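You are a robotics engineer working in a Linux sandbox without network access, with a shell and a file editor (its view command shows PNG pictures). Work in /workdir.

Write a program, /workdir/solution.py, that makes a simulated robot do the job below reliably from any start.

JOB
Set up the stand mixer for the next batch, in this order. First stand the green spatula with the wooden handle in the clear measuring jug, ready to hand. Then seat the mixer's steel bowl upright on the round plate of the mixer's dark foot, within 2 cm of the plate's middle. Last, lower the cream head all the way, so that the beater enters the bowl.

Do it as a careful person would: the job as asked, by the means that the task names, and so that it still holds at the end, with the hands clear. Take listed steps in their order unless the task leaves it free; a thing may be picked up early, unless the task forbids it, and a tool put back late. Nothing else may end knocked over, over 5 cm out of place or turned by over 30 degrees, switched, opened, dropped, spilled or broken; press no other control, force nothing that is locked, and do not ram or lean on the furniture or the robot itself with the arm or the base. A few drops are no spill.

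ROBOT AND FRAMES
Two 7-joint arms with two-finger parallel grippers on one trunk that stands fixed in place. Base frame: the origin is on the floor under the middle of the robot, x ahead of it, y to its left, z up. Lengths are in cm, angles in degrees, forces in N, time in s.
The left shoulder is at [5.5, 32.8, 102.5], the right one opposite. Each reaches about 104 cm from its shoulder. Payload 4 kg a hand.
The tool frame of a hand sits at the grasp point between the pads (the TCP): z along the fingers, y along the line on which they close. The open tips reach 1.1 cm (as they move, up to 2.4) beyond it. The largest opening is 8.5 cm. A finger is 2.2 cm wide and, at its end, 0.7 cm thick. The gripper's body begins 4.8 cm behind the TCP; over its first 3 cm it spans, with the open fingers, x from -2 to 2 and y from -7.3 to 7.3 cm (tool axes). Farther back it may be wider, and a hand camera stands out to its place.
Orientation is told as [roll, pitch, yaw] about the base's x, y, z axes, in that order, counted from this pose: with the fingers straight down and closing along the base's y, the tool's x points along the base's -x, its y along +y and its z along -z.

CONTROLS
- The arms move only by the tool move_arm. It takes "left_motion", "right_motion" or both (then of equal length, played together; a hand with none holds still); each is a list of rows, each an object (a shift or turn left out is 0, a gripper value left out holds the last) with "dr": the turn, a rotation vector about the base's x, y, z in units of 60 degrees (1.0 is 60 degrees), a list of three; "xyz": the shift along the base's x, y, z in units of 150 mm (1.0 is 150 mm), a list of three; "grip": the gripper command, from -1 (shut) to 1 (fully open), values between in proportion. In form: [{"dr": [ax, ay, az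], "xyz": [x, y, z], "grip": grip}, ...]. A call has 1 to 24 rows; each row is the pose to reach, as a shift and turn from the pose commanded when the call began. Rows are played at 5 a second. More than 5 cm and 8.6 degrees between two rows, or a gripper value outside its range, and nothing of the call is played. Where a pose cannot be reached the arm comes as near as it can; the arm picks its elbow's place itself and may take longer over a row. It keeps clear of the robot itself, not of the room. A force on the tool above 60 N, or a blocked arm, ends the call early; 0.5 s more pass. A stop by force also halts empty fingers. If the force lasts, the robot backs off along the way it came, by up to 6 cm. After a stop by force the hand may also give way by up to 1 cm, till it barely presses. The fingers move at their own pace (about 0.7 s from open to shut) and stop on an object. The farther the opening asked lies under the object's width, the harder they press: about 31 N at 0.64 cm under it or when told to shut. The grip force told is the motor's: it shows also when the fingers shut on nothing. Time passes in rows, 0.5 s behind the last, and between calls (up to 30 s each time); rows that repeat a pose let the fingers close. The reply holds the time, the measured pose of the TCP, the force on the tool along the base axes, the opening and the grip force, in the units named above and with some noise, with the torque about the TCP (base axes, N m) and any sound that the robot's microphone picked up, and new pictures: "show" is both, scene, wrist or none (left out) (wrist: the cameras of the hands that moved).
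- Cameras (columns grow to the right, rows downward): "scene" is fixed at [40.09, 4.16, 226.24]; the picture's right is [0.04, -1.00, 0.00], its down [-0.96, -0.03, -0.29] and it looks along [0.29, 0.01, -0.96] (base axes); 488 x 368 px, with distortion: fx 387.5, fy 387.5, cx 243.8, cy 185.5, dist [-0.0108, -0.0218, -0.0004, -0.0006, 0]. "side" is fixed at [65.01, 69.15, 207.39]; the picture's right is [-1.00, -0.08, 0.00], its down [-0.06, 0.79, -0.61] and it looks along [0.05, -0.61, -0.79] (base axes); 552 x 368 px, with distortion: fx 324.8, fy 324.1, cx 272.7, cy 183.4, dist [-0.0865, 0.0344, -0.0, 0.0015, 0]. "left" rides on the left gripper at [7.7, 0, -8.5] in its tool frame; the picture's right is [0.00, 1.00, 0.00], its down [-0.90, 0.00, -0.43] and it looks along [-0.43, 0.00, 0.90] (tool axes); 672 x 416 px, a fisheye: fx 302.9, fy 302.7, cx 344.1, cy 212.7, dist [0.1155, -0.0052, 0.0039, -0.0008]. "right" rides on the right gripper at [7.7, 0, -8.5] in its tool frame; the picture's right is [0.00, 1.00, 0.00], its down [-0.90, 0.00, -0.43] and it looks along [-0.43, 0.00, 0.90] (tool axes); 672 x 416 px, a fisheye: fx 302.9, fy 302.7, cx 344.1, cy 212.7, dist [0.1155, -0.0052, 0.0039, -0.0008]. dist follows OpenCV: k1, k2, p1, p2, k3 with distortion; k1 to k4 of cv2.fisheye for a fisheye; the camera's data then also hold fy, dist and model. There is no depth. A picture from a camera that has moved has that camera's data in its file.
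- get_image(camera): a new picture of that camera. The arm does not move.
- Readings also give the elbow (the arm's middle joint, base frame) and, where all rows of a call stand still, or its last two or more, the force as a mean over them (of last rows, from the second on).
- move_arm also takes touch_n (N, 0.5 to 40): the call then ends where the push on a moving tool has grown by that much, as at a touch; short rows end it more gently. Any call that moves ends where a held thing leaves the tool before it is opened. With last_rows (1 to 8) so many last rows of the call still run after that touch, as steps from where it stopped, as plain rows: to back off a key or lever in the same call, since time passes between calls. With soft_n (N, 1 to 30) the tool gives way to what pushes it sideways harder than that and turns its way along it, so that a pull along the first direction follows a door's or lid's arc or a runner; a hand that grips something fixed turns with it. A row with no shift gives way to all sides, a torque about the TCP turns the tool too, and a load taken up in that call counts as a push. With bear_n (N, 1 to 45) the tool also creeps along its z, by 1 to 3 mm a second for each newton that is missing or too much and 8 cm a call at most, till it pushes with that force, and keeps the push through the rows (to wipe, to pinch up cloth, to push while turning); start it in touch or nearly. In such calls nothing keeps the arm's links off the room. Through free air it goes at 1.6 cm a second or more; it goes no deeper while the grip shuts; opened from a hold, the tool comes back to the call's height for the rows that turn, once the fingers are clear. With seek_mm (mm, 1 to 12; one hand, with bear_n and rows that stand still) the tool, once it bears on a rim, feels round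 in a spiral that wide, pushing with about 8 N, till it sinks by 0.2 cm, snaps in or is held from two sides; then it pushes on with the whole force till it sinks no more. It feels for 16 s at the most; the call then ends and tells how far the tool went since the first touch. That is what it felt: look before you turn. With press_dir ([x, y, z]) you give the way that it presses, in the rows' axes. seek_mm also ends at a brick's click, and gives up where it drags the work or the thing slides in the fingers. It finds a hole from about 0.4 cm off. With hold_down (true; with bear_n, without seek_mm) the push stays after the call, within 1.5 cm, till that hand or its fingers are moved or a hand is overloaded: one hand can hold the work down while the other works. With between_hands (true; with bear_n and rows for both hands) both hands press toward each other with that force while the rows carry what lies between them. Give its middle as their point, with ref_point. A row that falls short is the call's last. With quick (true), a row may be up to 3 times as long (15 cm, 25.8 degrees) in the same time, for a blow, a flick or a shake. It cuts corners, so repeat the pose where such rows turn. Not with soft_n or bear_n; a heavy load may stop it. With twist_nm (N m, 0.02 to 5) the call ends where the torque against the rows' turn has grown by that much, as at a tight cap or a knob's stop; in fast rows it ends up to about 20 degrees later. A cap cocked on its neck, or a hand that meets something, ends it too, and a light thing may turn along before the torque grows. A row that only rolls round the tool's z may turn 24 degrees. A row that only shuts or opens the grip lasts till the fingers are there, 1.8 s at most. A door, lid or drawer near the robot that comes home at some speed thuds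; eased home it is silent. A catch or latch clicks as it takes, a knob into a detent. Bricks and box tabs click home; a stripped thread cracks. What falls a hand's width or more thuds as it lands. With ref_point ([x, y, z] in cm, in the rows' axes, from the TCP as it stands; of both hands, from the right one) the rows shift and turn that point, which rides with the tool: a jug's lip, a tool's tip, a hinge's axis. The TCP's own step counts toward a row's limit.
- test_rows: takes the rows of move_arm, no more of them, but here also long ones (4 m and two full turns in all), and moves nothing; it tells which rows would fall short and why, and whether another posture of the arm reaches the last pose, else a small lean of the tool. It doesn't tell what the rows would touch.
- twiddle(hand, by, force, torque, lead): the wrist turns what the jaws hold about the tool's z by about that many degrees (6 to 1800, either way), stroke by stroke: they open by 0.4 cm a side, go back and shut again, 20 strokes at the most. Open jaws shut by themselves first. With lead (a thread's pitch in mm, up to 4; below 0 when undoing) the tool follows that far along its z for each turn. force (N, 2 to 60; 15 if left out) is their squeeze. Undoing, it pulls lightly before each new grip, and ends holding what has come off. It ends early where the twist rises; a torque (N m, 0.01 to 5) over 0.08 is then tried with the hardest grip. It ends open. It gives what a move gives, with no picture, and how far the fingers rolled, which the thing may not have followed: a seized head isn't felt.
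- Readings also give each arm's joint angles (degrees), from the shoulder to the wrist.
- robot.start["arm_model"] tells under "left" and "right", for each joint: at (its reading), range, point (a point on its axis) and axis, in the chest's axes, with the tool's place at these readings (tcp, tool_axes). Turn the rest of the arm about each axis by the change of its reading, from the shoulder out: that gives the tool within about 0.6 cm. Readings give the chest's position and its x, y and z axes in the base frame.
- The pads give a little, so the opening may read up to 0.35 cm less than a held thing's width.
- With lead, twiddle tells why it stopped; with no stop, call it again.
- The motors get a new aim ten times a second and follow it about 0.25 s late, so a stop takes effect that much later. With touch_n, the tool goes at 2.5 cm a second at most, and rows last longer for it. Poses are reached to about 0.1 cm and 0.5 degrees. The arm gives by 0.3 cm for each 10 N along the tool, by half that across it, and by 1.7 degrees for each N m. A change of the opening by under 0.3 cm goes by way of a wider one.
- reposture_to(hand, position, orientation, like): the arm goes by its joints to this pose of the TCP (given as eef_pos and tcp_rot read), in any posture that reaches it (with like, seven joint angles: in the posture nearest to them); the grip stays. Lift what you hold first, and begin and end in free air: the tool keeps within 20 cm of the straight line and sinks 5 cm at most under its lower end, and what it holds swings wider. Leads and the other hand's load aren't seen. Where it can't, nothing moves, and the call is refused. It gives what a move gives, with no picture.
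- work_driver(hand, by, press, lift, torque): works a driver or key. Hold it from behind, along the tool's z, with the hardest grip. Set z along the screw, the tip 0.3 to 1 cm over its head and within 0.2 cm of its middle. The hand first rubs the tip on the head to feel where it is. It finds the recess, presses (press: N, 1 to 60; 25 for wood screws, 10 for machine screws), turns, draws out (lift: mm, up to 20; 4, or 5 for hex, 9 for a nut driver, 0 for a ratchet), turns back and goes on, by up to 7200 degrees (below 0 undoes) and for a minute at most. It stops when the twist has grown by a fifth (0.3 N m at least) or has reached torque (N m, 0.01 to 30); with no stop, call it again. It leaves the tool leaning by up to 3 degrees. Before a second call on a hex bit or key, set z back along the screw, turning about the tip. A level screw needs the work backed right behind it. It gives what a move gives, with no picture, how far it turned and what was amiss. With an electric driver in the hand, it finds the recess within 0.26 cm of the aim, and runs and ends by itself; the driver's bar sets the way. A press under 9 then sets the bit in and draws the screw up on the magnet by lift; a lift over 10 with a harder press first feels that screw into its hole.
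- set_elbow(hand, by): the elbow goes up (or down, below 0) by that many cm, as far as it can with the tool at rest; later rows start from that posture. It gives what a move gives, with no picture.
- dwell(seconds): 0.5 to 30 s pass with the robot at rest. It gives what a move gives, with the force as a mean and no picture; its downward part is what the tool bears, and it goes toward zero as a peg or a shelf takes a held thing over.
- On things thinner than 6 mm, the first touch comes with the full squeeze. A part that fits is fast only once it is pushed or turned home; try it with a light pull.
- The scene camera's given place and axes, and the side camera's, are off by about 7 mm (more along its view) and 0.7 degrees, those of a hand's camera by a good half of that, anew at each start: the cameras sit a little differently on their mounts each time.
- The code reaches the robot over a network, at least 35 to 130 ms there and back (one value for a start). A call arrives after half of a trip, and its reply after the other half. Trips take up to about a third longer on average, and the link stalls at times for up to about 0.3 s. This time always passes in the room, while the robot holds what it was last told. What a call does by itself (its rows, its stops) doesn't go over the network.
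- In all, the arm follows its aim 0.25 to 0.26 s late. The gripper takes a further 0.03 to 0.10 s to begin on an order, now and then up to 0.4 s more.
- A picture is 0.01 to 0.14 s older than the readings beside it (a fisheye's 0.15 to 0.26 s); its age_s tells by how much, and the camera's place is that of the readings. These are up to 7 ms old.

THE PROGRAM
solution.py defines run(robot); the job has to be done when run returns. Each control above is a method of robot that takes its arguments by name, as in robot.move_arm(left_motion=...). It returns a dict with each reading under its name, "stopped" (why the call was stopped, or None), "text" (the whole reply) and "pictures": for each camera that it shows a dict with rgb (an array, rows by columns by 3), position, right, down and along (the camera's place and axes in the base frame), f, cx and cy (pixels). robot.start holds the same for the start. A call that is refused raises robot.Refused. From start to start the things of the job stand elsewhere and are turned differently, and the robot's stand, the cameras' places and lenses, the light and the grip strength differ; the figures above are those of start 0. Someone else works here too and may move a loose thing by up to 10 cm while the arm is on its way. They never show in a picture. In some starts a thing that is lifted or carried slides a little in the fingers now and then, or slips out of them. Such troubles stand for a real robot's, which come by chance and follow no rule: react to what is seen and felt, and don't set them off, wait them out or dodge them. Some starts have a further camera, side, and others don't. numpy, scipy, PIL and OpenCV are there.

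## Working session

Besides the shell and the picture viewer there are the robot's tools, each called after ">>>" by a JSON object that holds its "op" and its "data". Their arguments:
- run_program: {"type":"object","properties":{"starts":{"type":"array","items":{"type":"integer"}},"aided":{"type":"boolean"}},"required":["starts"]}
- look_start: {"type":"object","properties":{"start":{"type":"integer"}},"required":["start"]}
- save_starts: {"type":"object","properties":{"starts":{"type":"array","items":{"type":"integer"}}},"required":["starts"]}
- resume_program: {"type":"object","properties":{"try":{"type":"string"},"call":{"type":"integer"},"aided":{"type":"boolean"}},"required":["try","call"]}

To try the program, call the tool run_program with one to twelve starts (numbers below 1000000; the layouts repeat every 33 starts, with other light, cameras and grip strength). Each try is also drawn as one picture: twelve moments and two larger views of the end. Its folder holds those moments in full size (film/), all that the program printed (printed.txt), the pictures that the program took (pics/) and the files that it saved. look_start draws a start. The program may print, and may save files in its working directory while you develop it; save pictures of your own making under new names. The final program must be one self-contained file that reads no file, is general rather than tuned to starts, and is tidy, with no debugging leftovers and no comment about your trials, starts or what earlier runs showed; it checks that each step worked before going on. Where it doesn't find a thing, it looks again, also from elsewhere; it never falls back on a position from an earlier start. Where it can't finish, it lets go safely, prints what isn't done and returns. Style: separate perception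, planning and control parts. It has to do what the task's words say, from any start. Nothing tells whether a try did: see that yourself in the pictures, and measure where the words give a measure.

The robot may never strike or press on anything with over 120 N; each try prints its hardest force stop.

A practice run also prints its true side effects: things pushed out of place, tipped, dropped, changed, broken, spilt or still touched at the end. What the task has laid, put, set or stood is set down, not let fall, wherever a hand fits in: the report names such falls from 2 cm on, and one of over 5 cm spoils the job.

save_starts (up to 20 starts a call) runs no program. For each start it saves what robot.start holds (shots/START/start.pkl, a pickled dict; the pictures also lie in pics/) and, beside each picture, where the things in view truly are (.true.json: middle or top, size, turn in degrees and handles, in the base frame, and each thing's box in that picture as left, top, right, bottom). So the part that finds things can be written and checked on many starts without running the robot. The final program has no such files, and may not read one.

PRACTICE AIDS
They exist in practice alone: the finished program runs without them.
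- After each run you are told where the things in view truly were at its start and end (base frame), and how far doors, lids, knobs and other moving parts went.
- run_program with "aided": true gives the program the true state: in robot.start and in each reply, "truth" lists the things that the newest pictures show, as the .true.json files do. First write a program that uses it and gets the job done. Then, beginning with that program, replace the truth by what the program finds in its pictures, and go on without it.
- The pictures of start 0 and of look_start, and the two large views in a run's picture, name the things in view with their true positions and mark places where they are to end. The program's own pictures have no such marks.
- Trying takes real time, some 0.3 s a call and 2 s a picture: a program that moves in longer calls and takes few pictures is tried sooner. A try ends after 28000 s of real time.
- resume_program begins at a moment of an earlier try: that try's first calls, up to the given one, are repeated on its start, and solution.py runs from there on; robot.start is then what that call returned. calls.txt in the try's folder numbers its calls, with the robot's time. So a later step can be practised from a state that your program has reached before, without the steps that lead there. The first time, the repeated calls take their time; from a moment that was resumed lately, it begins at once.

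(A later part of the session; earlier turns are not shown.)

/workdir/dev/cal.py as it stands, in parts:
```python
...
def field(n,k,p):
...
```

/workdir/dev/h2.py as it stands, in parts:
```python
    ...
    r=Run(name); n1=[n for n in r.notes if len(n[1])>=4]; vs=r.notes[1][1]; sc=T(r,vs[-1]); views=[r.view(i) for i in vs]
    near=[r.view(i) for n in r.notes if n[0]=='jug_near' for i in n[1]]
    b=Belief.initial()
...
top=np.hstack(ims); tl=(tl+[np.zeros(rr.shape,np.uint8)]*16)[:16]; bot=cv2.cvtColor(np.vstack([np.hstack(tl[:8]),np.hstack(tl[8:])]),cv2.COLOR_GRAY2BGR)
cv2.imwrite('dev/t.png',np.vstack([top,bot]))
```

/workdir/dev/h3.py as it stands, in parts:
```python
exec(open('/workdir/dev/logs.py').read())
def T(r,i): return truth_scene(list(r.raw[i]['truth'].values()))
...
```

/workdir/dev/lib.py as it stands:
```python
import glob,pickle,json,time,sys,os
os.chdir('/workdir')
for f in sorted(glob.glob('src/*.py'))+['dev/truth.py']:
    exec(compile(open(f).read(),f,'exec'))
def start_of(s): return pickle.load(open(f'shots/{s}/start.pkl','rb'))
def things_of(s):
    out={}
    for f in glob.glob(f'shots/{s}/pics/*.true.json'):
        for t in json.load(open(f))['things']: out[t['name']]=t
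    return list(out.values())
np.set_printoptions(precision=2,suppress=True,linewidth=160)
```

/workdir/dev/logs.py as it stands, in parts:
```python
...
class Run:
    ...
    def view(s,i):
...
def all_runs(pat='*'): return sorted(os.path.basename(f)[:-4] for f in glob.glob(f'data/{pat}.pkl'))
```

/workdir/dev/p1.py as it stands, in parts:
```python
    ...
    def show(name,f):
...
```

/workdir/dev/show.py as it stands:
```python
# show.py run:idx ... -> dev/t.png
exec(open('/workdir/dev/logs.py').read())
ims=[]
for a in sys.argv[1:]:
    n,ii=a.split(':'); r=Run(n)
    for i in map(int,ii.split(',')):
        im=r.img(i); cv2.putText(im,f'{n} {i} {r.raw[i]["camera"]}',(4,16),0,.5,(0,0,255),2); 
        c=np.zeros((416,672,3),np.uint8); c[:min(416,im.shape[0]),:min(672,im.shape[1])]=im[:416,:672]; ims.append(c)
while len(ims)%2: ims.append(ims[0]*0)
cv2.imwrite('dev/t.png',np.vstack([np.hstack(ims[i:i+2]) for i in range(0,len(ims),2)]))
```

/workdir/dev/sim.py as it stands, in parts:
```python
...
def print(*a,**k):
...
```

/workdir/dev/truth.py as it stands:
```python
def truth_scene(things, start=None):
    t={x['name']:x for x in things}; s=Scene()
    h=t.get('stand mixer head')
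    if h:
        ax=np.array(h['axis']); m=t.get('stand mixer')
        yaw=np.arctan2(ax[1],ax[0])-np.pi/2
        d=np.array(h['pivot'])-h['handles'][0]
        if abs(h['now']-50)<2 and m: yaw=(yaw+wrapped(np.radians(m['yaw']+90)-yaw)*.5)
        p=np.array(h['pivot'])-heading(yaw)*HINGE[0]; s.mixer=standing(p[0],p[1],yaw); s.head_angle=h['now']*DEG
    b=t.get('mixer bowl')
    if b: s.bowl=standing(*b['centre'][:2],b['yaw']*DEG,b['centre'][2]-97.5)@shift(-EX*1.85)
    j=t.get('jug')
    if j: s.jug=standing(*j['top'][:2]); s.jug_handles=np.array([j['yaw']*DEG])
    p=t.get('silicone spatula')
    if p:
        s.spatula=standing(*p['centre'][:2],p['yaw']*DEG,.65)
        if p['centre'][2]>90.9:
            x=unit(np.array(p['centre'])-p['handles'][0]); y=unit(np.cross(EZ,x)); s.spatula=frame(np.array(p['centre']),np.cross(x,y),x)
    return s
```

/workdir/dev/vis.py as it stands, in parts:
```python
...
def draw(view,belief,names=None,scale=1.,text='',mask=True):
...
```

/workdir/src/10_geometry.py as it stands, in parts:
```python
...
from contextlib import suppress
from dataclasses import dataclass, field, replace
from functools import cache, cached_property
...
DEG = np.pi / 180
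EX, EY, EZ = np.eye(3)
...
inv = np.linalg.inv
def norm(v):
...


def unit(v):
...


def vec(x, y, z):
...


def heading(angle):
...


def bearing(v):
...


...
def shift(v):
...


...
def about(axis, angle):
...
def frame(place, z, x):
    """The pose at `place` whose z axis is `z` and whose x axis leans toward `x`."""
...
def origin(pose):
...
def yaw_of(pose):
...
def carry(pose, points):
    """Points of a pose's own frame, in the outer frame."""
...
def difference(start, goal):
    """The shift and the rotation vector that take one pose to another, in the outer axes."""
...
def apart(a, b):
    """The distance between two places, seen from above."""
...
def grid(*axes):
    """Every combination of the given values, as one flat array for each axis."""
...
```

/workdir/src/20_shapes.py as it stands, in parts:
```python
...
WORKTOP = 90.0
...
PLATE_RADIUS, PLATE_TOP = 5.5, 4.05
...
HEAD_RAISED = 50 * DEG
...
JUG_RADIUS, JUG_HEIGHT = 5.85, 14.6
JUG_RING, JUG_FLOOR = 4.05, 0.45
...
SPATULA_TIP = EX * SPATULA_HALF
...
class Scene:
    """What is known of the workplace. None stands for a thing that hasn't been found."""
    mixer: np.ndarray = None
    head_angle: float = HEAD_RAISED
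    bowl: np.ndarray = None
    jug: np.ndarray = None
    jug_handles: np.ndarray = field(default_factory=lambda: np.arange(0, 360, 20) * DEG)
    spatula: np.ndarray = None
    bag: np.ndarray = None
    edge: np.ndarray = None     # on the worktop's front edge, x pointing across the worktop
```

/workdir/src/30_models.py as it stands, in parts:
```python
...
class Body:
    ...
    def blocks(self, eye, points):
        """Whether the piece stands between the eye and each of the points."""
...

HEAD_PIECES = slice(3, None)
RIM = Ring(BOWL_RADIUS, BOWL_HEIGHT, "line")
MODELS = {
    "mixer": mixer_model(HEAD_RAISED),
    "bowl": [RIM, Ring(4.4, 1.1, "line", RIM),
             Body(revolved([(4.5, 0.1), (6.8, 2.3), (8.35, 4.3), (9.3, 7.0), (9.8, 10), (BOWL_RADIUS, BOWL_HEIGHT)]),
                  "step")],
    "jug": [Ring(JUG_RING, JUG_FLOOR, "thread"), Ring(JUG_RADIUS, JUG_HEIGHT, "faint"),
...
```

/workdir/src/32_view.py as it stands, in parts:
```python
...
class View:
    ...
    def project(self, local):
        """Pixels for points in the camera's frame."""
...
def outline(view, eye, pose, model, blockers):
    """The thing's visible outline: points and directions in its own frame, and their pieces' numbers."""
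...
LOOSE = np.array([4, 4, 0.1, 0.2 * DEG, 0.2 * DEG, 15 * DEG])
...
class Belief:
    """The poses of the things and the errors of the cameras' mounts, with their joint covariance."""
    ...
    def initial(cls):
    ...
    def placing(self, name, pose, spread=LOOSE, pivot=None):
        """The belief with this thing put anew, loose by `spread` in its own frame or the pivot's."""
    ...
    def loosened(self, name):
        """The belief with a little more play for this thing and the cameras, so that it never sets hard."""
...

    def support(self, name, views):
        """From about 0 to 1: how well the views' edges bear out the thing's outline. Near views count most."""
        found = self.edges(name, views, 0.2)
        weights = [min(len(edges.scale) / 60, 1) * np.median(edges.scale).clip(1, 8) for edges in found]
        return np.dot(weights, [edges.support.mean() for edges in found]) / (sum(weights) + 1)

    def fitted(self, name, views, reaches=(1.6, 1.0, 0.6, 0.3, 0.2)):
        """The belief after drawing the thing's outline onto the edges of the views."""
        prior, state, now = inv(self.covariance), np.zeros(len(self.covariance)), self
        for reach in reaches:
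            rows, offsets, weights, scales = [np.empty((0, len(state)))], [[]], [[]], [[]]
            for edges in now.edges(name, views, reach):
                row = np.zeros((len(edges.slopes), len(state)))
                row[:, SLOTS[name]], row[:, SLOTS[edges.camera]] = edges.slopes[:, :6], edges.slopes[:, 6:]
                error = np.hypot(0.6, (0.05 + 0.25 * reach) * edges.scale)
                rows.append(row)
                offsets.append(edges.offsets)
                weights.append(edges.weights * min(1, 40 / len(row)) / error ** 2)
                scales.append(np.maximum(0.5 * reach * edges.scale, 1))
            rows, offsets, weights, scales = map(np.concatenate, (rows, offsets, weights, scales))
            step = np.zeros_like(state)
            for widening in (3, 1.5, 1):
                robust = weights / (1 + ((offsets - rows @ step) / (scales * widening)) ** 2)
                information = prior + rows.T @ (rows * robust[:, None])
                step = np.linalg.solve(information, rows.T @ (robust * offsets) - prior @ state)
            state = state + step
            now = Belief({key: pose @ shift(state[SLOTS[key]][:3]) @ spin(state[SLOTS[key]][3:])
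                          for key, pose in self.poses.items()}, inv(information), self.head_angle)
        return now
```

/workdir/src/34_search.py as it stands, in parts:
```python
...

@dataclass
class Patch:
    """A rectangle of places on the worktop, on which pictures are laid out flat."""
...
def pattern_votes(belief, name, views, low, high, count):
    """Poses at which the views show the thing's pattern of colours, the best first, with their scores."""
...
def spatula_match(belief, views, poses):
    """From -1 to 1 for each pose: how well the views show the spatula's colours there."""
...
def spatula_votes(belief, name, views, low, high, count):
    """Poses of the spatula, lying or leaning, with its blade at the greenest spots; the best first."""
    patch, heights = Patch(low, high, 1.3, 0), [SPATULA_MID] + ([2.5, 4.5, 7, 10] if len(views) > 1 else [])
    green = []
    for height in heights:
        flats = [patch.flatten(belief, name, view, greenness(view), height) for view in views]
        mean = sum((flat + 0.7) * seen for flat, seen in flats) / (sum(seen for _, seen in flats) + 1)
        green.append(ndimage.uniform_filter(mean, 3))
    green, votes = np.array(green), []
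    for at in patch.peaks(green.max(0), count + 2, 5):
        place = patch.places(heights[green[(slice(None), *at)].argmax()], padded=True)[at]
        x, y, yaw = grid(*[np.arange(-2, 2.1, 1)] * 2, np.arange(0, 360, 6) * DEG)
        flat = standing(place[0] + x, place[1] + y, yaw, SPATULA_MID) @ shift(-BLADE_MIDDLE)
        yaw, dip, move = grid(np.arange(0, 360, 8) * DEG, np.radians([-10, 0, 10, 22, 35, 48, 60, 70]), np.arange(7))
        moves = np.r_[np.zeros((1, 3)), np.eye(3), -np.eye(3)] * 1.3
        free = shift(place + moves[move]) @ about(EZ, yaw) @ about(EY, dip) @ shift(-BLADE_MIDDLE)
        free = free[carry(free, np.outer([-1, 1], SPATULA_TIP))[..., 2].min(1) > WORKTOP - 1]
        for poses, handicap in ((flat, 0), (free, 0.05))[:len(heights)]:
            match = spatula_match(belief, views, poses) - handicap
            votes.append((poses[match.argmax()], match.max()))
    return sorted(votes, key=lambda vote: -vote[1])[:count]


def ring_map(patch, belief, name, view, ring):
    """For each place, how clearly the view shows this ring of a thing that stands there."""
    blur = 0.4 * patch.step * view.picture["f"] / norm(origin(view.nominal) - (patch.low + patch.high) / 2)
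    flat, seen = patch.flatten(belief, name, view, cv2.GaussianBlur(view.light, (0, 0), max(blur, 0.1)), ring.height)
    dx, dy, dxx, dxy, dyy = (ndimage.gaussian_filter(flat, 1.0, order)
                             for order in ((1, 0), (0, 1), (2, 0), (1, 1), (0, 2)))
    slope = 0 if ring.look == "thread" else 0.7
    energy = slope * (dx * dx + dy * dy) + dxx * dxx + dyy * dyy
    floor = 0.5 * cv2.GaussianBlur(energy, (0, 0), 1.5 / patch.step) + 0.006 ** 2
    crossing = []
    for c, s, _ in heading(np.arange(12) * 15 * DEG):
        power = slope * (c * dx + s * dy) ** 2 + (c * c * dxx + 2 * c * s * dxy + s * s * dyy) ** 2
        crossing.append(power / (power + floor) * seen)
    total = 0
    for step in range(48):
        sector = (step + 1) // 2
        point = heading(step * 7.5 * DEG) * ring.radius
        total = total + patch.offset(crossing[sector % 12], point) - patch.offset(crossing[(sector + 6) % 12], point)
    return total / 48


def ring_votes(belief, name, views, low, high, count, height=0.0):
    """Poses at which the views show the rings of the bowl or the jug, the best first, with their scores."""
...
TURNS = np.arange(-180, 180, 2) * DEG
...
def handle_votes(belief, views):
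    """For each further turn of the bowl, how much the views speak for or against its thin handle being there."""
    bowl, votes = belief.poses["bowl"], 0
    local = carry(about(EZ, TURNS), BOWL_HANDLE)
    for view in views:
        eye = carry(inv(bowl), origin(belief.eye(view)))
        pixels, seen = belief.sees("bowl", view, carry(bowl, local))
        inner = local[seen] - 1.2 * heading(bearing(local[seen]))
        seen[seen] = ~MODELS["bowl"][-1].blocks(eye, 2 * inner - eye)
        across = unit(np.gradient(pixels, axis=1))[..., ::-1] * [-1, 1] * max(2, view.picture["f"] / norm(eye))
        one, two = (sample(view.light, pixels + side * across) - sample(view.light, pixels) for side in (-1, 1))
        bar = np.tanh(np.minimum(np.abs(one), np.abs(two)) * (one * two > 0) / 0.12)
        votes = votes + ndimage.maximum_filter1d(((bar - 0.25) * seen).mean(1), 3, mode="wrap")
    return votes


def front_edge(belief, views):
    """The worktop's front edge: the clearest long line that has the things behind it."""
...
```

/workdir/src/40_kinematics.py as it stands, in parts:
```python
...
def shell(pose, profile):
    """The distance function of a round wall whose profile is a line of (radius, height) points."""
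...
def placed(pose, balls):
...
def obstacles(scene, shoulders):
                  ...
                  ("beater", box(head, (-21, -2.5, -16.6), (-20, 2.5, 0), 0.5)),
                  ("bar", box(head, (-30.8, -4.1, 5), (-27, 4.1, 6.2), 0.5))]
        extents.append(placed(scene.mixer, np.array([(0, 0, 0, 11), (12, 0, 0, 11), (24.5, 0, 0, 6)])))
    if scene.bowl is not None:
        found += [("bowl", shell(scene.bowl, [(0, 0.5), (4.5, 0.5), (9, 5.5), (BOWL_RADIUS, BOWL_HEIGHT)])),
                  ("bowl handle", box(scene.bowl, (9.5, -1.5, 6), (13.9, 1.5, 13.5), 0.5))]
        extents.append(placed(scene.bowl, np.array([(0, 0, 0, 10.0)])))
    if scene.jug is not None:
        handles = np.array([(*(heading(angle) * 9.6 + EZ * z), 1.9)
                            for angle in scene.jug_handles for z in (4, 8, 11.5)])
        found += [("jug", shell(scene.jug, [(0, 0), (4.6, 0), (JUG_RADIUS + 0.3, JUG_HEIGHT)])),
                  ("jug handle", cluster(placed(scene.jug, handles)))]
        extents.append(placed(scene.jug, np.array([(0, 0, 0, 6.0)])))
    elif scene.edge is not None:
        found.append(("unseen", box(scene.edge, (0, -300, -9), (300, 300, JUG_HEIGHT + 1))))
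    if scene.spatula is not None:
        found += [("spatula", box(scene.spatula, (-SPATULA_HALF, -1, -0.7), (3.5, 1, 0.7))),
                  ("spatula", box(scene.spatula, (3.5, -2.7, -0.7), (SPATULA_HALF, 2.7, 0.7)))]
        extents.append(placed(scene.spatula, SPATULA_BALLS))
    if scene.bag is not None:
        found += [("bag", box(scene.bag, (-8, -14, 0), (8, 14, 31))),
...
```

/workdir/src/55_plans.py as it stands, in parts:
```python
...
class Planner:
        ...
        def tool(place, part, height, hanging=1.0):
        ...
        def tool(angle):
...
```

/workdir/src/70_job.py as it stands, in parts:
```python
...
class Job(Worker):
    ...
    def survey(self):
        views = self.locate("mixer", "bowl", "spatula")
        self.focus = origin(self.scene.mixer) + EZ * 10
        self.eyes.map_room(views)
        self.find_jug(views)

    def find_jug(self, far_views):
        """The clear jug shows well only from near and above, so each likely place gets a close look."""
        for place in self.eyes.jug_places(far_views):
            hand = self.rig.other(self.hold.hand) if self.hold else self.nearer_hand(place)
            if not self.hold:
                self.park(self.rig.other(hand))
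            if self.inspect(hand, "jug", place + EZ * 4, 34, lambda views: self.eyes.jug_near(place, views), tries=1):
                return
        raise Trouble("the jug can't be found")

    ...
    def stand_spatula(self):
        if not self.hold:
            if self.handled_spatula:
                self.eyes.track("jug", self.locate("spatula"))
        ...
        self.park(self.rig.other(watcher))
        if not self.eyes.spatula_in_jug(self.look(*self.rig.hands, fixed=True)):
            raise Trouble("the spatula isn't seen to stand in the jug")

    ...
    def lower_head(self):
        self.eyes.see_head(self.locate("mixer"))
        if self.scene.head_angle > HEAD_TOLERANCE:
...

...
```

```bash
cd /workdir; python3 - <<'E'
p='src/34_search.py'; s=open(p).read()
old="""        inner = local[seen] - 1.2 * heading(bearing(local[seen]))
        seen[seen] = ~MODELS["bowl"][-1].blocks(eye, 2 * inner - eye)
"""
new="        seen[seen] = ~MODELS[\"bowl\"][-1].blocks(eye, local[seen] - 0.8 * heading(bearing(local[seen])))\n"
assert old in s; s=s.replace(old,new)
old=s[s.index("            match = spatula_match(belief, views, poses) - handicap"):s.index("def ring_map")]
new='''            match = spatula_match(belief, views, poses) - handicap
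            votes.append((poses[match.argmax()], match.max()))
    if "jug" in belief.poses:
        poses = spatula_stances(origin(belief.poses["jug"]))
        match = spatula_match(belief, views, poses)
        votes.append((poses[match.argmax()], match.max()))
    return sorted(votes, key=lambda vote: -vote[1])[:count]


def spatula_stances(jug):
    """The ways in which the spatula can stand in the jug: its tip on the floor, its handle against the rim."""
    side, aside, back, twist = grid(np.arange(0, 360, 10) * DEG, [-2, 0, 2], [0, 1.5, 3], np.radians([0, 60, 120]))
    tip = jug + EZ * JUG_FLOOR - heading(side) * back[:, None] + heading(side + np.pi / 2) * aside[:, None]
    rim = jug + EZ * JUG_HEIGHT + heading(side) * (JUG_RADIUS - 0.7)
    return frame(tip, tip - rim, heading(side + twist)) @ about(EY, -np.pi / 2) @ shift(-SPATULA_TIP)


'''
s=s.replace(old,new); open(p,'w').write(s)

p='src/20_shapes.py'; s=open(p).read()
s=s.replace("    jug_handles: np.ndarray = field(default_factory=lambda: np.arange(0, 360, 20) * DEG)\n","")
s=s.replace('''@dataclass
class Scene:''','''def stands_in(spatula, jug):
    """Whether the spatula stands with its blade down in the jug."""
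    tip = carry(spatula, SPATULA_TIP)
    return apart(tip, origin(jug)) < JUG_RADIUS and tip[2] < WORKTOP + 4 and spatula[2, 0] < -0.7


@dataclass
class Scene:''')
open(p,'w').write(s)
p='src/10_geometry.py'; s=open(p).read(); s=s.replace("dataclass, field, replace","dataclass, replace"); open(p,'w').write(s)
p='src/40_kinematics.py'; s=open(p).read()
old=s[s.index("        handles = np.array("):s.index("        extents.append(placed(scene.jug")]
new='''        # The clear handle hardly shows, so it is taken to be all round the jug.
        found += [("jug", shell(scene.jug, [(0, 0), (4.6, 0), (JUG_RADIUS + 0.3, JUG_HEIGHT)])),
                  ("jug handle", shell(scene.jug, [(10.4, 2.5), (10.4, 12.5), (9, 13.6), (6, 13.6)]))]
'''
s=s.replace(old,new); open(p,'w').write(s)
E
cat > src/36_eyes.py <<'E'


# ======================================================================================
# Perception: keeping track of the things
# ======================================================================================

LEAST_SUPPORT = {"mixer": 0.33, "bowl": 0.22, "spatula": 0.3, "jug": 0.13}
TILTED = np.array([2, 2, 2, 10 * DEG, 10 * DEG, 10 * DEG])
GRIP_PLAY = {"spatula": [1.5, 0.1, 0.5, 1.5 * DEG, 8 * DEG, 1.5 * DEG],       # in the tool frame
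             "bowl": [0.7, 0.3, 0.7, 5 * DEG, 5 * DEG, 5 * DEG]}
WITHIN_REACH = vec(-20, -125, WORKTOP), vec(115, 125, WORKTOP)


def around(place, reach):
    return place - vec(reach, reach, 0), place + vec(reach, reach, 0)


class Eyes:
    """Turns views into knowledge of the scene."""

    def __init__(self):
        self.belief, self.edge = Belief.initial(), None

    def scene(self):
        things = {name: self.belief.poses.get(name) for name in MODELS}
        return Scene(head_angle=self.belief.head_angle, edge=self.edge, **things)

    @staticmethod
    def focus(views):
        """A first guess at the middle of the workplace: where the scene camera is aimed."""
        eye = next(view.nominal for view in views if view.camera == "scene")
        return origin(eye) + eye[:3, 2] * (WORKTOP + 10 - eye[2, 3]) / eye[2, 2]

    def put(self, name, pose, spread=TILTED / 2):
        self.belief = self.belief.placing(name, pose, spread)

    def votes(self, name, views, low, high):
        belief = self.belief
        if name == "mixer":
            return pattern_votes(belief, name, views, low, high, 5)
        if name == "spatula":
            return spatula_votes(belief, name, views, low, high, 3)
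        votes = ring_votes(belief, name, views, low, high, 3)
        if name == "bowl" and "mixer" in belief.poses:
            votes += ring_votes(belief, name, views, *around(origin(belief.poses["mixer"]), 12), 1, PLATE_TOP)
        known = belief.poses.get(name)
        return [(pose @ about(EZ, bearing(origin(pose)) if known is None else yaw_of(known)), vote)
                for pose, vote in votes]

    def search(self, name, views, low, high):
        """The belief with the thing where the views bear it out best, and its support."""
        best = 0, 0, self.belief
        for pose, vote in self.votes(name, views, low, high):
            level = abs(pose[2, 2]) > 0.9999 and pose[2, 3] < WORKTOP + 1
            fit = self.belief.placing(name, pose, LOOSE if level else TILTED).fitted(name, views)
            support = fit.support(name, views)
            best = max(best, (vote * support, support, fit), key=lambda entry: entry[0])
        return best[2], best[1]

    def update(self, name, views, region):
        """Refine the thing's pose or, if it has moved, find it in the region; returns whether it shows."""
        fit, support = self.search(name, views, *region)
        if name in self.belief.poses:
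            kept = self.belief.loosened(name).fitted(name, views)
            kept_support = kept.support(name, views)
            if kept_support > 0.8 * support:
                fit, support = kept, kept_support
        self.last = support
        if support > LEAST_SUPPORT[name]:
            self.belief = fit
        return support > LEAST_SUPPORT[name]

    def find(self, name, views):
        return self.update(name, views, WITHIN_REACH)

    def track(self, name, views, place=None):
        """Look for the thing near the given place, or else near where it was."""
        return self.update(name, views, around(origin(self.belief.poses[name]) if place is None else place, 20))

    def map_room(self, views):
        """Find the worktop's front edge and the tall paper bag, which the arms have to mind."""
        self.edge = front_edge(self.belief, views)
        for pose, vote in pattern_votes(self.belief, "bag", views, *WITHIN_REACH, 1):
            if vote > 0.3:
                self.belief = self.belief.placing("bag", pose).fitted("bag", views)

    def jug_places(self, views):
        """Places on the worktop where the jug seems to stand, the likeliest first."""
        found = []
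        for pose, vote in ring_votes(self.belief, "jug", views, *WITHIN_REACH, 14):
            if carry(inv(self.edge), origin(pose))[0] > 2:
                fit = self.belief.placing("jug", pose).fitted("jug", views)
                found.append((vote * fit.support("jug", views), origin(fit.poses["jug"])))
        return [place for _, place in sorted(found, key=lambda entry: -entry[0])[:4]]

    def see_bowl_handle(self, views):
        """Turn the bowl to where its handle shows; in doubt it is as it was, or on the hidden far side."""
        turn = TURNS[(handle_votes(self.belief, views) + 0.3 * np.cos(TURNS)).argmax()]
        self.put("bowl", self.belief.poses["bowl"] @ about(EZ, turn), LOOSE)
        self.belief = self.belief.fitted("bowl", views)

    def in_hand(self, name, pose, tool, views):
        """The pose of a held thing, which may have slid or sagged from the given one; None if it doesn't show."""
        grip, best = origin(tool), (0, None)
        hinge = unit(np.cross(EZ, origin(pose) - grip)) if name == "bowl" else tool[:3, 1]
        for sag, slide in ((0, 0), (7, 0), (-7, 0), (0, 2), (0, -2), (14, 0), (-14, 0)):
            guess = shift(grip + slide * tool[:3, 0]) @ about(hinge, sag * DEG) @ shift(-grip) @ pose
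            fit = self.belief.placing(name, guess, GRIP_PLAY[name], tool).fitted(name, views)
            support = fit.support(name, views)
            if support > 1.1 * best[0]:
                best = support, fit
        self.last = best[0]
        if best[0] < LEAST_SUPPORT[name]:
            return None
        self.belief = best[1]
        return self.belief.poses[name]

    def see_head(self, views):
        """Find the angle at which the views bear out the head's outline best."""
        def support(angle):
            return replace(self.belief, head_angle=angle).support("mixer", views, HEAD_PIECES)
        rough = max(np.arange(0, 51, 2.5) * DEG, key=support)
        angle = max(np.clip(rough + np.arange(-2, 2.1, 0.5) * DEG, 0, HEAD_RAISED), key=support)
        self.last = support(angle)
        self.belief = replace(self.belief, head_angle=angle)
E
python3 - <<'E'
p='/workdir/src/32_view.py'; s=open(p).read()
old=s[s.index("    def support(self"):s.index("    def fitted(")]
new='''    def support(self, name, views, first_piece=0):
        """From about 0 to 1: how well the views' edges bear out the thing's outline. Near views count most."""
        total, weights = 0, 1
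        for edges in self.edges(name, views, 0.2):
            counted = edges.support[edges.part >= first_piece]
            weight = np.median(edges.scale).clip(1, 8) / max(len(counted), 60)
            total, weights = total + weight * counted.sum(), weights + weight * len(counted)
        return total / weights

'''
s=s.replace(old,new); open(p,'w').write(s)
p='/workdir/src/30_models.py'; s=open(p).read(); s=s.replace("HEAD_PIECES = slice(3, None)","FIRST_HEAD_PIECE = 3"); open(p,'w').write(s)
p='/workdir/src/36_eyes.py'; s=open(p).read(); s=s.replace("HEAD_PIECES","FIRST_HEAD_PIECE"); open(p,'w').write(s)
p='/workdir/dev/truth.py'; s=open(p).read(); s=s.replace("; s.jug_handles=np.array([j['yaw']*DEG])","; s.jug=s.jug@about(EZ,j['yaw']*DEG)"); open(p,'w').write(s)
E
cat > dev/replay.py <<'E'
# replay old (truth-driven) logs through the real Eyes.  replay.py pattern [side]
exec(open('/workdir/dev/logs.py').read())
def err(e,sc,n):
    a,b=getattr(e.scene(),n),getattr(sc,n)
    if a is None or b is None: return 'none'
    d=origin(a)-origin(b)
    if n=='bowl': d=carry(a,vec(1.85,0,7.5))-carry(b,vec(1.85,0,7.5))
    ang=np.arccos(np.clip(a[:3,0]@b[:3,0],-1,1))/DEG if n!='jug' else 0
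    return f'err {d} {ang:.1f}deg'+(' <<<<<<' if norm(d)>1.2 or (ang>6 and n!='bowl') else '')
for name in all_runs(sys.argv[1]):
    r=Run(name); e=Eyes(); print('=====',name); held=None
    for what,vs,tr,kw in r.notes:
        views=[r.view(i) for i in vs if r.raw[i]['camera'] not in sys.argv[2:]]; sc=truth_scene(list(tr.values())); w=what.split(); t=time.time(); out=''
        if w[0] in('find','track'):
            if held==w[1]: e.put(held,e.belief.poses[held]); held=None
            ok=getattr(e,w[0])(w[1],views); out=f'{ok} s{e.last:.2f} {err(e,sc,w[1])}'+('' if ok else ' <<<<<< FAIL')
            if w[1]=='bowl' and w[0]=='find' and len(vs)>2 and vs[0]<6: e.see_bowl_handle(views)
        elif what=='map_room': e.map_room(views)
        elif what=='jug_places': out=str([round(apart(p,origin(sc.jug)),1) for p in e.jug_places(views)]).replace('np.float64','')
        elif what=='jug_near': ok=e.track('jug',views,kw['place']); out=f'{ok} s{e.last:.2f} {err(e,sc,"jug")}'
        elif w[0]=='in_hand':
            held=w[1]; e.put(held,kw['pose']); p=e.in_hand(held,kw['pose'],kw['tool'],views); out=f'{p is not None} s{e.last:.2f} {err(e,sc,held)}'
            if p is not None: d=difference(kw['pose'],p); out+=f' turn {d[1]/DEG}'
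        elif what=='spatula_in_jug':
            held=None; e.put('spatula',kw['pose']); ok=e.track('spatula',views); out=f'{ok} s{e.last:.2f} {err(e,sc,"spatula")} stands {stands_in(e.scene().spatula,e.scene().jug)}'
        elif what=='see_head': e.see_head(views); out=f'{e.belief.head_angle/DEG:.1f} true {sc.head_angle/DEG:.1f} s{e.last:.2f}'
        print(f'{what:16s}{str(vs[0]):4s}{len(views)}v {time.time()-t:4.1f}s',out,flush=True)
E
export OMP_NUM_THREADS=1; (python3 dev/replay.py '011_start14' side > /tmp/a.txt 2>&1 &  python3 dev/replay.py '011_start15' side > /tmp/b.txt 2>&1; wait); cat /tmp/a.txt /tmp/b.txt
```

```text
===== 011_start14
focus           0   3v  0.0s 
find mixer      4   3v  1.0s True s0.56 err [ 0.35  0.34 -0.01] 0.3deg
find bowl       4   3v  1.4s True s0.54 err [ 0.04  1.06 -0.02] 21.5deg
find spatula    4   3v  3.1s True s0.64 err [0.39 0.07 0.05] 0.8deg
map_room        4   3v  0.9s 
jug_places      4   3v  2.1s [(0.8), (87.2), (15.4), (45.5)]
jug_near        8   2v  0.2s True s0.28 err [-0.23  0.08 -0.03] 0.0deg
track spatula   11  1v  0.3s True s0.63 err [-0.1  -0.02  0.09] 0.1deg
track spatula   12  1v  0.3s True s0.64 err [-0.09 -0.03  0.09] 0.0deg
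in_hand spatula 13  1v  0.1s True s0.59 err [0.03 0.03 0.06] 0.5deg turn [ 0.52  0.45 -0.5 ]
track jug       14  2v  0.2s True s0.23 err [-0.   -0.07 -0.06] 0.0deg
in_hand spatula 17  3v  0.3s True s0.37 err [-0.13  0.16  0.29] 90.0deg <<<<<< turn [-0.01 -0.34  1.39]
track jug       17  3v  0.3s True s0.21 err [-0.32 -0.01 -0.07] 0.0deg
in_hand spatula 21  3v  0.3s True s0.39 err [-0.11  0.15  0.29] 0.5deg turn [-0.36 -0.49  1.62]
track jug       21  3v  0.3s True s0.24 err [-0.42 -0.05 -0.08] 0.0deg
spatula_in_jug  25  3v  2.7s True s0.53 err [-0.11  0.22  0.35] 0.5deg stands True
find mixer      29  3v  0.9s True s0.55 err [-0.12  0.15 -0.  ] 0.1deg
find bowl       29  3v  0.9s True s0.54 err [-0.06  0.22 -0.04] 2.5deg
track bowl      33  1v  0.2s True s0.64 err [ 0.01 -0.01 -0.01] 2.7deg
track bowl      34  1v  0.2s True s0.63 err [-0.02 -0.02 -0.01] 2.8deg
in_hand bowl    35  1v  0.2s True s0.56 err [ 0.12 -0.16 -0.12] 3.5deg turn [ 0.61  0.8  -1.65]
find mixer      36  3v  0.9s True s0.56 err [ 0.01  0.13 -0.01] 0.2deg
find bowl       36  3v  1.1s True s0.52 err [ 0.22  0.26 -0.06] 7.5deg
track bowl      40  1v  0.3s True s0.60 err [0.15 0.1  0.01] 7.8deg
track bowl      41  1v  0.3s True s0.60 err [0.12 0.14 0.02] 8.0deg
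in_hand bowl    42  1v  0.4s True s0.52 err [-0.03 -0.05  0.04] 3.2deg turn [-4.09 -2.28  2.26]
in_hand bowl    43  1v  0.3s True s0.60 err [-0.22  0.04  0.13] 2.0deg turn [-11.63   0.64   1.13]
in_hand bowl    44  1v  0.3s True s0.60 err [-0.14 -0.15  0.18] 1.0deg turn [ 6.21 -1.25  0.98]
in_hand bowl    45  3v  0.5s True s0.48 err [0.13 0.01 0.01] 2.5deg turn [ 1.65  0.36 -0.06]
track mixer     45  3v  1.1s True s0.52 err [ 0.13  0.18 -0.01] 0.2deg
in_hand bowl    49  3v  0.8s True s0.52 err [-0.08  0.01  0.06] 3.1deg turn [ 1.83  0.44 -0.37]
track mixer     49  3v  1.0s True s0.46 err [ 0.16  0.12 -0.02] 0.2deg
track bowl      53  3v  0.7s True s0.50 err [-0.05  0.11  0.07] 3.5deg
find mixer      57  3v  1.4s True s0.54 err [ 0.09  0.14 -0.02] 0.2deg
see_head        57  3v  1.0s 50.0 true 50.0 s0.47
track mixer     61  3v  1.3s True s0.45 err [ 0.07  0.14 -0.03] 0.2deg
track bowl      61  3v  0.7s True s0.54 err [-0.02  0.09  0.02] 3.2deg
track mixer     65  3v  1.3s True s0.44 err [ 0.03  0.11 -0.04] 0.2deg
track bowl      65  3v  0.6s True s0.56 err [-0.01  0.08  0.  ] 2.9deg
see_head        69  3v  1.0s 0.0 true -0.0 s0.41
see_head        73  3v  0.9s 0.0 true -0.0 s0.42
===== 011_start15
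focus           0   3v  0.0s 
find mixer      4   3v  1.0s True s0.53 err [0.02 0.41 0.  ] 0.1deg
find bowl       4   3v  1.3s True s0.53 err [-0.15  0.9   0.02] 20.6deg
find spatula    4   3v  2.8s True s0.59 err [-0.17  0.35  0.05] 0.2deg
map_room        4   3v  0.8s 
jug_places      4   3v  2.9s [(0.3), (43.5), (77.3), (41.1)]
jug_near        8   2v  0.3s True s0.26 err [-0.04  0.21  0.03] 0.0deg
track spatula   11  1v  0.5s True s0.57 err [-0.11  0.27  0.01] 0.1deg
track spatula   12  1v  0.4s True s0.57 err [-0.12  0.29  0.  ] 0.1deg
find spatula    13  3v  3.1s True s0.55 err [-0.07  0.36  0.07] 0.1deg
track jug       13  3v  0.5s True s0.27 err [-0.27  0.21  0.08] 0.0deg
track spatula   17  1v  0.4s True s0.56 err [-0.1   0.33  0.04] 0.2deg
track spatula   18  1v  0.3s True s0.57 err [-0.13  0.32  0.04] 0.2deg
in_hand spatula 19  1v  0.2s True s0.49 err [-0.17  0.19  0.28] 2.9deg turn [1.63 1.01 0.48]
track jug       20  2v  0.3s True s0.31 err [-0.34  0.21  0.08] 0.0deg
in_hand spatula 23  3v  0.3s True s0.54 err [-0.2   0.18 -0.04] 2.0deg turn [0.33 0.59 0.21]
track jug       23  3v  0.4s True s0.30 err [-0.02 -0.37  0.15] 0.0deg
in_hand spatula 27  3v  0.4s True s0.55 err [-0.34  0.06 -0.03] 3.7deg turn [ 1.08  2.05 -0.77]
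track jug       27  3v  0.5s True s0.30 err [-0.13 -0.26  0.14] 0.0deg
spatula_in_jug  31  3v  3.4s True s0.54 err [ 0.14 -0.24  0.15] 0.7deg stands True
find mixer      35  3v  1.0s True s0.53 err [ 0.02 -0.07 -0.02] 0.2deg
find bowl       35  3v  1.3s True s0.53 err [ 0.06 -0.24  0.01] 2.6deg
track bowl      39  1v  0.3s True s0.65 err [ 0.19 -0.39 -0.  ] 2.6deg
track bowl      40  1v  0.3s True s0.65 err [ 0.2  -0.4  -0.01] 2.7deg
in_hand bowl    41  1v  0.3s True s0.57 err [ 0.43 -0.01 -0.2 ] 1.1deg turn [ 1.24  0.32 -1.36]
in_hand bowl    42  3v  0.8s True s0.58 err [ 0.08 -0.08  0.01] 3.4deg turn [ 1.3  -2.08  0.55]
track mixer     42  3v  1.1s True s0.48 err [-0.07 -0.2  -0.02] 0.4deg
in_hand bowl    46  3v  0.8s True s0.63 err [ 0.03 -0.2   0.13] 0.3deg turn [ 1.67 -2.2  -1.53]
track mixer     46  3v  1.2s True s0.49 err [-0.09 -0.11 -0.02] 0.4deg
track bowl      50  3v  0.8s True s0.49 err [-0.24 -0.13  0.21] 4.5deg
find mixer      54  3v  1.5s True s0.50 err [-0.11 -0.13 -0.02] 0.3deg
see_head        54  3v  1.1s 50.0 true 50.0 s0.45
track mixer     58  3v  1.3s True s0.42 err [-0.1  -0.02  0.  ] 0.3deg
track bowl      58  3v  0.7s True s0.48 err [-0.26 -0.13  0.18] 4.2deg
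track mixer     62  3v  1.4s True s0.43 err [-0.11 -0.02  0.  ] 0.3deg
track bowl      62  3v  0.7s True s0.49 err [-0.25 -0.11  0.17] 4.1deg
see_head        66  3v  1.0s 0.0 true -0.0 s0.36
see_head        70  3v  1.0s 0.5 true -0.0 s0.40
```

```bash
cd /workdir; export OMP_NUM_THREADS=1; (python3 dev/replay.py '011_start1[06789]' side > /tmp/a.txt 2>&1 &  python3 dev/replay.py '011_start[289]*' side > /tmp/b.txt 2>&1; wait); cat /tmp/a.txt /tmp/b.txt | grep -E '=====|<<<|see_head|jug_places|in_jug|Error|False' | cut -c1-150
```

```text
===== 011_start10
jug_places      4   3v  2.7s [(0.4), (48.8), (82.4), (38.8)]
in_hand spatula 17  3v  0.3s True s0.63 err [0.03 0.17 0.24] 90.0deg <<<<<< turn [-0.83 -0.09  0.06]
spatula_in_jug  25  3v  3.4s True s0.60 err [0.06 0.12 0.16] 0.7deg stands True
see_head        88  3v  0.7s 50.0 true 49.8 s0.45
see_head        100 3v  0.7s 0.0 true -0.0 s0.39
see_head        104 3v  0.6s 1.0 true -0.0 s0.33
===== 011_start16
jug_places      4   3v  2.9s [(0.3), (36.5), (15.8), (41.8)]
in_hand spatula 21  3v  0.4s True s0.45 err [-0.02  0.17  0.33] 90.0deg <<<<<< turn [-0.39  0.14  2.55]
spatula_in_jug  25  3v  3.4s True s0.51 err [0.1  0.19 0.16] 0.7deg stands True
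see_head        48  3v  0.6s 50.0 true 50.0 s0.46
see_head        60  3v  0.6s 0.0 true -0.0 s0.44
see_head        64  3v  0.5s 0.0 true -0.0 s0.47
===== 011_start17
jug_places      4   3v  2.0s [(0.3), (79.4), (44.3), (18.3)]
spatula_in_jug  25  3v  3.5s True s0.46 err [ 0.11 -0.16  0.27] 0.7deg stands True
see_head        48  3v  0.5s 50.0 true 49.9 s0.45
see_head        60  3v  0.6s 0.5 true -0.0 s0.35
see_head        64  3v  0.5s 0.5 true -0.0 s0.36
===== 011_start18
jug_places      4   3v  2.0s [(0.4), (49.4), (74.1), (24.6)]
spatula_in_jug  25  3v  3.3s True s0.56 err [0.04 0.17 0.44] 0.5deg stands True
in_hand bowl    35  1v  0.2s True s0.36 err [ 1.1  -0.47  0.3 ] 12.2deg <<<<<< turn [-4.95  7.9  -4.19]
see_head        194 3v  0.8s 50.0 true 49.8 s0.48
see_head        206 3v  0.9s 0.0 true -0.0 s0.37
see_head        210 3v  0.8s 0.5 true -0.0 s0.40
===== 011_start19
jug_places      4   3v  3.1s [(0.5), (42.8), (104.1), (78.4)]
spatula_in_jug  48  3v  3.9s True s0.55 err [-0.04  0.19  0.29] 1.0deg stands True
see_head        72  3v  0.5s 50.0 true 50.0 s0.49
see_head        84  3v  0.5s 50.0 true 50.0 s0.44
see_head        88  3v  0.5s 50.0 true 50.0 s0.50
see_head        100 3v  0.6s 0.0 true -0.0 s0.46
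see_head        104 3v  0.5s 0.0 true -0.0 s0.50
===== 011_start20
jug_places      4   3v  2.5s [(0.3), (26.0), (23.1), (76.4)]
spatula_in_jug  31  3v  3.3s True s0.55 err [-0.06  0.18  0.48] 0.9deg stands True
see_head        76  3v  0.7s 50.0 true 49.8 s0.44
see_head        88  3v  0.6s 0.0 true -0.0 s0.37
see_head        92  3v  0.6s 0.5 true -0.0 s0.44
===== 011_start21
jug_places      4   3v  2.2s [(70.3), (0.4), (52.5), (50.9)]
spatula_in_jug  25  3v  3.8s True s0.53 err [-0.05  0.06  0.22] 0.4deg stands True
see_head        71  3v  0.5s 50.0 true 49.9 s0.44
see_head        83  3v  0.6s 0.0 true -0.0 s0.38
see_head        87  3v  0.5s 0.0 true -0.0 s0.43
===== 011_start22
jug_places      4   3v  2.0s [(0.3), (40.6), (83.7), (14.1)]
spatula_in_jug  25  3v  2.5s True s0.44 err [0.21 0.01 0.69] 0.6deg stands True
see_head        49  3v  0.5s 50.0 true 49.6 s0.44
see_head        61  3v  0.6s 0.5 true -0.0 s0.41
see_head        65  3v  0.5s 0.5 true -0.0 s0.44
===== 011_start8
find bowl       4   3v  0.8s True s0.49 err [-0.7   0.98  0.03] 33.5deg <<<<<<
jug_places      4   3v  1.8s [(0.5), (44.2), (83.8), (102.7)]
spatula_in_jug  25  3v  3.3s True s0.30 err [0.01 0.49 0.32] 1.2deg stands True
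see_head        66  3v  0.5s 50.0 true 49.9 s0.41
see_head        78  3v  0.6s 0.0 true -0.0 s0.44
see_head        82  3v  0.5s 0.0 true -0.0 s0.36
===== 011_start9
jug_places      4   3v  2.0s [(0.2), (83.8), (39.7), (109.4)]
spatula_in_jug  25  3v  3.7s True s0.43 err [ 0.31 -0.51 -0.04] 0.3deg stands True
see_head        52  3v  0.6s 50.0 true 50.0 s0.49
see_head        64  3v  0.8s 0.0 true -0.0 s0.43
see_head        68  3v  1.0s 0.0 true -0.0 s0.43
```

```bash
cd /workdir; grep -n colourful src/*.py; grep -v "^  *in hand\|home" runs/011_start19/detail.txt | tail -22 | cut -c1-200; cat > dev/j2.py <<'E'
exec(open('/workdir/dev/logs.py').read())
rows=[]
for name in sys.argv[1:]:
    r=Run(name); vs=r.notes[1][1]; views=[r.view(i) for i in vs if r.raw[i]['camera']!='side']; e=Eyes()
    for n in('mixer','bowl','spatula'): e.find(n,views)
    e.map_room(views); row=[]
    for p in e.jug_places(views)[:3]:
        b=e.belief.placing('jug',shift(p)).fitted('jug',views)
        E=b.edges('jug',views,.2); parts=[np.mean(np.concatenate([x.support[x.part==k] for x in E]+[[0]])) for k in range(3)]
        for v in (min(views[:2],key=lambda v:norm(origin(v.nominal)-p)),views[2]):
            im=draw(v,b,['jug'],1.,mask=False); eye=b.eye(v); c=v.project(carry(inv(eye),p+EZ*7)); R=min(16*v.picture['f']/norm(origin(eye)-p),150)
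            k=105/R; M=np.array([[k,0,105-k*c[0]],[0,k,105-k*c[1]]]); im=cv2.warpAffine(im,M,(210,210),flags=cv2.INTER_CUBIC)
            cv2.putText(im,name[9:]+' '+' '.join('%.2f'%x for x in parts),(2,12),0,.45,(0,0,255),1); row.append(im)
    rows.append(np.hstack(row))
cv2.imwrite('dev/t.png',np.vstack(rows))
E
OMP_NUM_THREADS=1 python3 dev/j2.py 011_start21 011_start8 011_start20 011_start14 011_start17
```

```text
src/32_view.py:27:        self.colourful = np.maximum(np.abs(over_red), np.abs(over_blue))
Trouble: the right arm stopped: stopped (right hand): the held thing left the tool; the commanded pose is now the measured one.
== stand_spatula call 108 t=176 cpu=11
   [153] move_arm stopped: stopped in row 7 (right hand): the force on the tool changed by as much as was asked; the commanded pose now lies on the row's line, as far along as the tool got
  tip True [-0.13 -0.05 -0.04]
   [154] move_arm stopped: stopped in row 1 (right hand): the force on the tool changed by as much as was asked; the commanded pose now lies on the row's line, as far along as the tool got
    {'name': 'silicone spatula', 'centre': [87.7, -30.2, 102.7], 'size': [26.6, 5.4, 1.3], 'yaw': -172.0, 'tilt': 67, 'foot_top_z': [90.1, 115.2], 'handles': [[89.6, -30.0, 107.2]]}
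== seat_bowl call 163 t=250 cpu=17
  bowl off 27.60004528981791 90.0
   [191] move_arm stopped: stopped in row 6 (left hand): the force on the tool changed by as much as was asked; the commanded pose now lies on the row's line, as far along as the tool got
Trouble: the left hand touched something on its way.
== seat_bowl call 191 t=297 cpu=25
   [204] move_arm stopped: stopped in row 2 (left hand): the force on the tool changed by as much as was asked; the commanded pose now lies on the row's line, as far along as the tool got
  seat True [-0.03  0.11  0.38]
  bowl off 0.4314491254782817 94.1
== lower_head call 210 t=317 cpu=26
   [239] move_arm stopped: stopped in row 3 (left hand): the force on the tool changed by as much as was asked; the commanded pose now lies on the row's line, as far along as the tool got
Trouble: the left hand touched something on its way.
== lower_head call 245 t=362 cpu=30
   [269] move_arm stopped: stopped in row 11 (left hand): the force on the tool changed by as much as was asked; the commanded pose now lies on the row's line, as far along as the tool got
  head True [-0.1  -0.13 -0.34]
Done: the spatula stands in the jug, the bowl is on the plate and the head is down.
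== end call 282 t=411 cpu=33 pictures 108
```

View /workdir/dev/t.png

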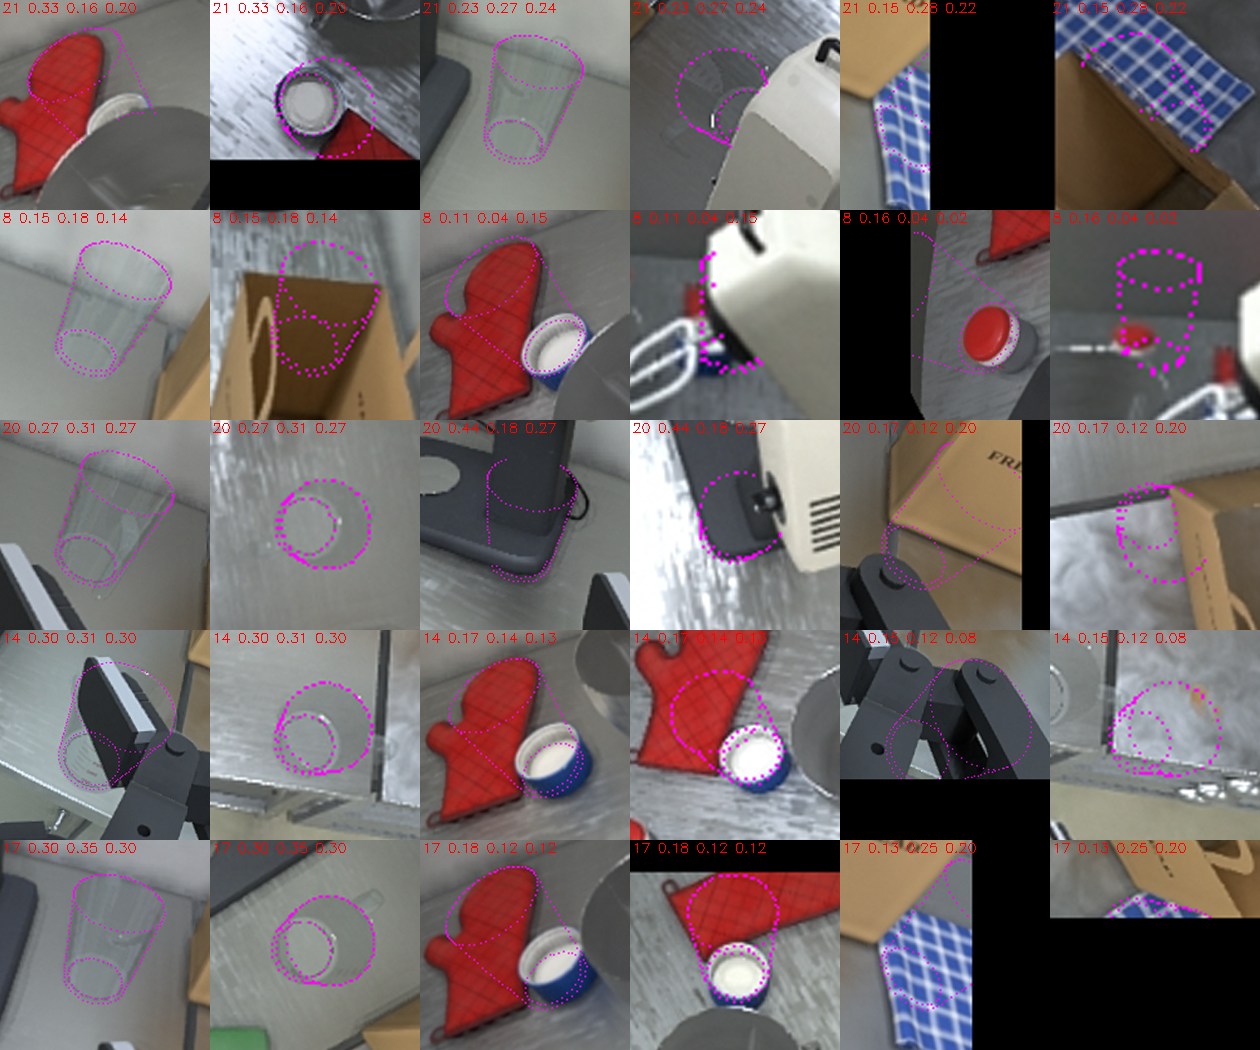

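```bash
cd /workdir; grep -h "^edge" runs/011_*/detail.txt; sed -n '228,246p' runs/011_start19/calls.txt | cut -c1-330; grep -n -B6 -A3 "\[239\]" runs/011_start19/detail.txt | cut -c1-200; python3 dev/show.py 011_start19:76,77,78,79 011_start8:4,5,6,7
```

```text
edge [ 35.47 -34.09  90.  ] -43.86447682641513 bag (array([  22.5 , -103.75,   90.  ]), np.float32(0.7571372))
edge [53.99  0.86 90.  ] 0.9080159455796407 bag (array([ 95.  , -51.25,  90.  ]), np.float32(0.7461444))
edge [48.6   0.34 90.  ] 0.40143978000028346 bag (array([ 90. , -57.5,  90. ]), np.float32(0.7114275))
edge [48.6  -0.66 90.  ] -0.7726372501911363 bag (array([ 90.  , -63.75,  90.  ]), np.float32(0.7340945))
edge [53.39  0.94 90.  ] 1.0075318215308908 bag (array([ 95.  , -58.75,  90.  ]), np.float32(0.7072878))
edge [53.4   0.17 90.  ] 0.18592630304972008 bag (array([ 92.5, -55. ,  90. ]), np.float32(0.73802257))
edge [54.6   0.16 90.  ] 0.17152734764229602 bag (array([ 92.5 , -56.25,  90.  ]), np.float32(0.67840856))
edge [49.2   0.03 90.  ] 0.03868136200131928 bag (array([ 88.75, -60.  ,  90.  ]), np.float32(0.71829265))
edge [53.4   0.21 90.  ] 0.22569454521418164 bag (array([ 93.75, -55.  ,  90.  ]), np.float32(0.7707316))
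edge [43.8  -0.44 90.  ] -0.5779722168605578 bag (array([ 85.  , -58.75,  90.  ]), np.float32(0.7102555))
edge [47.99  0.87 90.  ] 1.0397098001738228 bag (array([ 90.  , -51.25,  90.  ]), np.float32(0.7404375))
edge [54.   -0.12 90.  ] -0.12709418845305528 bag (array([ 93.75, -58.75,  90.  ]), np.float32(0.68202657))
228 349.4 s reposture_to
229 349.4 s get_image
230 349.6 s get_image
231 349.7 s get_image
232 349.8 s get_image
233 350.8 s move_arm
234 350.9 s get_image
235 351.0 s get_image
236 351.3 s get_image
237 351.4 s get_image
238 352.3 s move_arm
239 356.4 s move_arm
240 357.4 s move_arm
241 361.9 s move_arm
242 362.0 s get_image
243 362.1 s get_image
244 362.2 s get_image
245 362.3 s get_image
246 364.8 s reposture_to
43-   [204] move_arm stopped: stopped in row 2 (left hand): the force on the tool changed by as much as was asked; the commanded pose now lies on the row's line, as far along as the tool got
44-  seat True [-0.03  0.11  0.38]
45-  bowl off 0.4314491254782817 94.1
46-== lower_head call 210 t=317 cpu=26
47-  home 5.61 [ 0.05  0.08 -0.  ] [-0.1 -0.2  0.1]
48-  home 5.62 [ 0.06 -0.09 -0.09] [0.  0.3 0.1]
49:   [239] move_arm stopped: stopped in row 3 (left hand): the force on the tool changed by as much as was asked; the commanded pose now lies on the row's line, as far along as the tool got
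50-Trouble: the left hand touched something on its way.
51-== lower_head call 245 t=362 cpu=30
52-  home 5.60 [ 0.06  0.01 -0.05] [-0.  -0.  -0.1]
```

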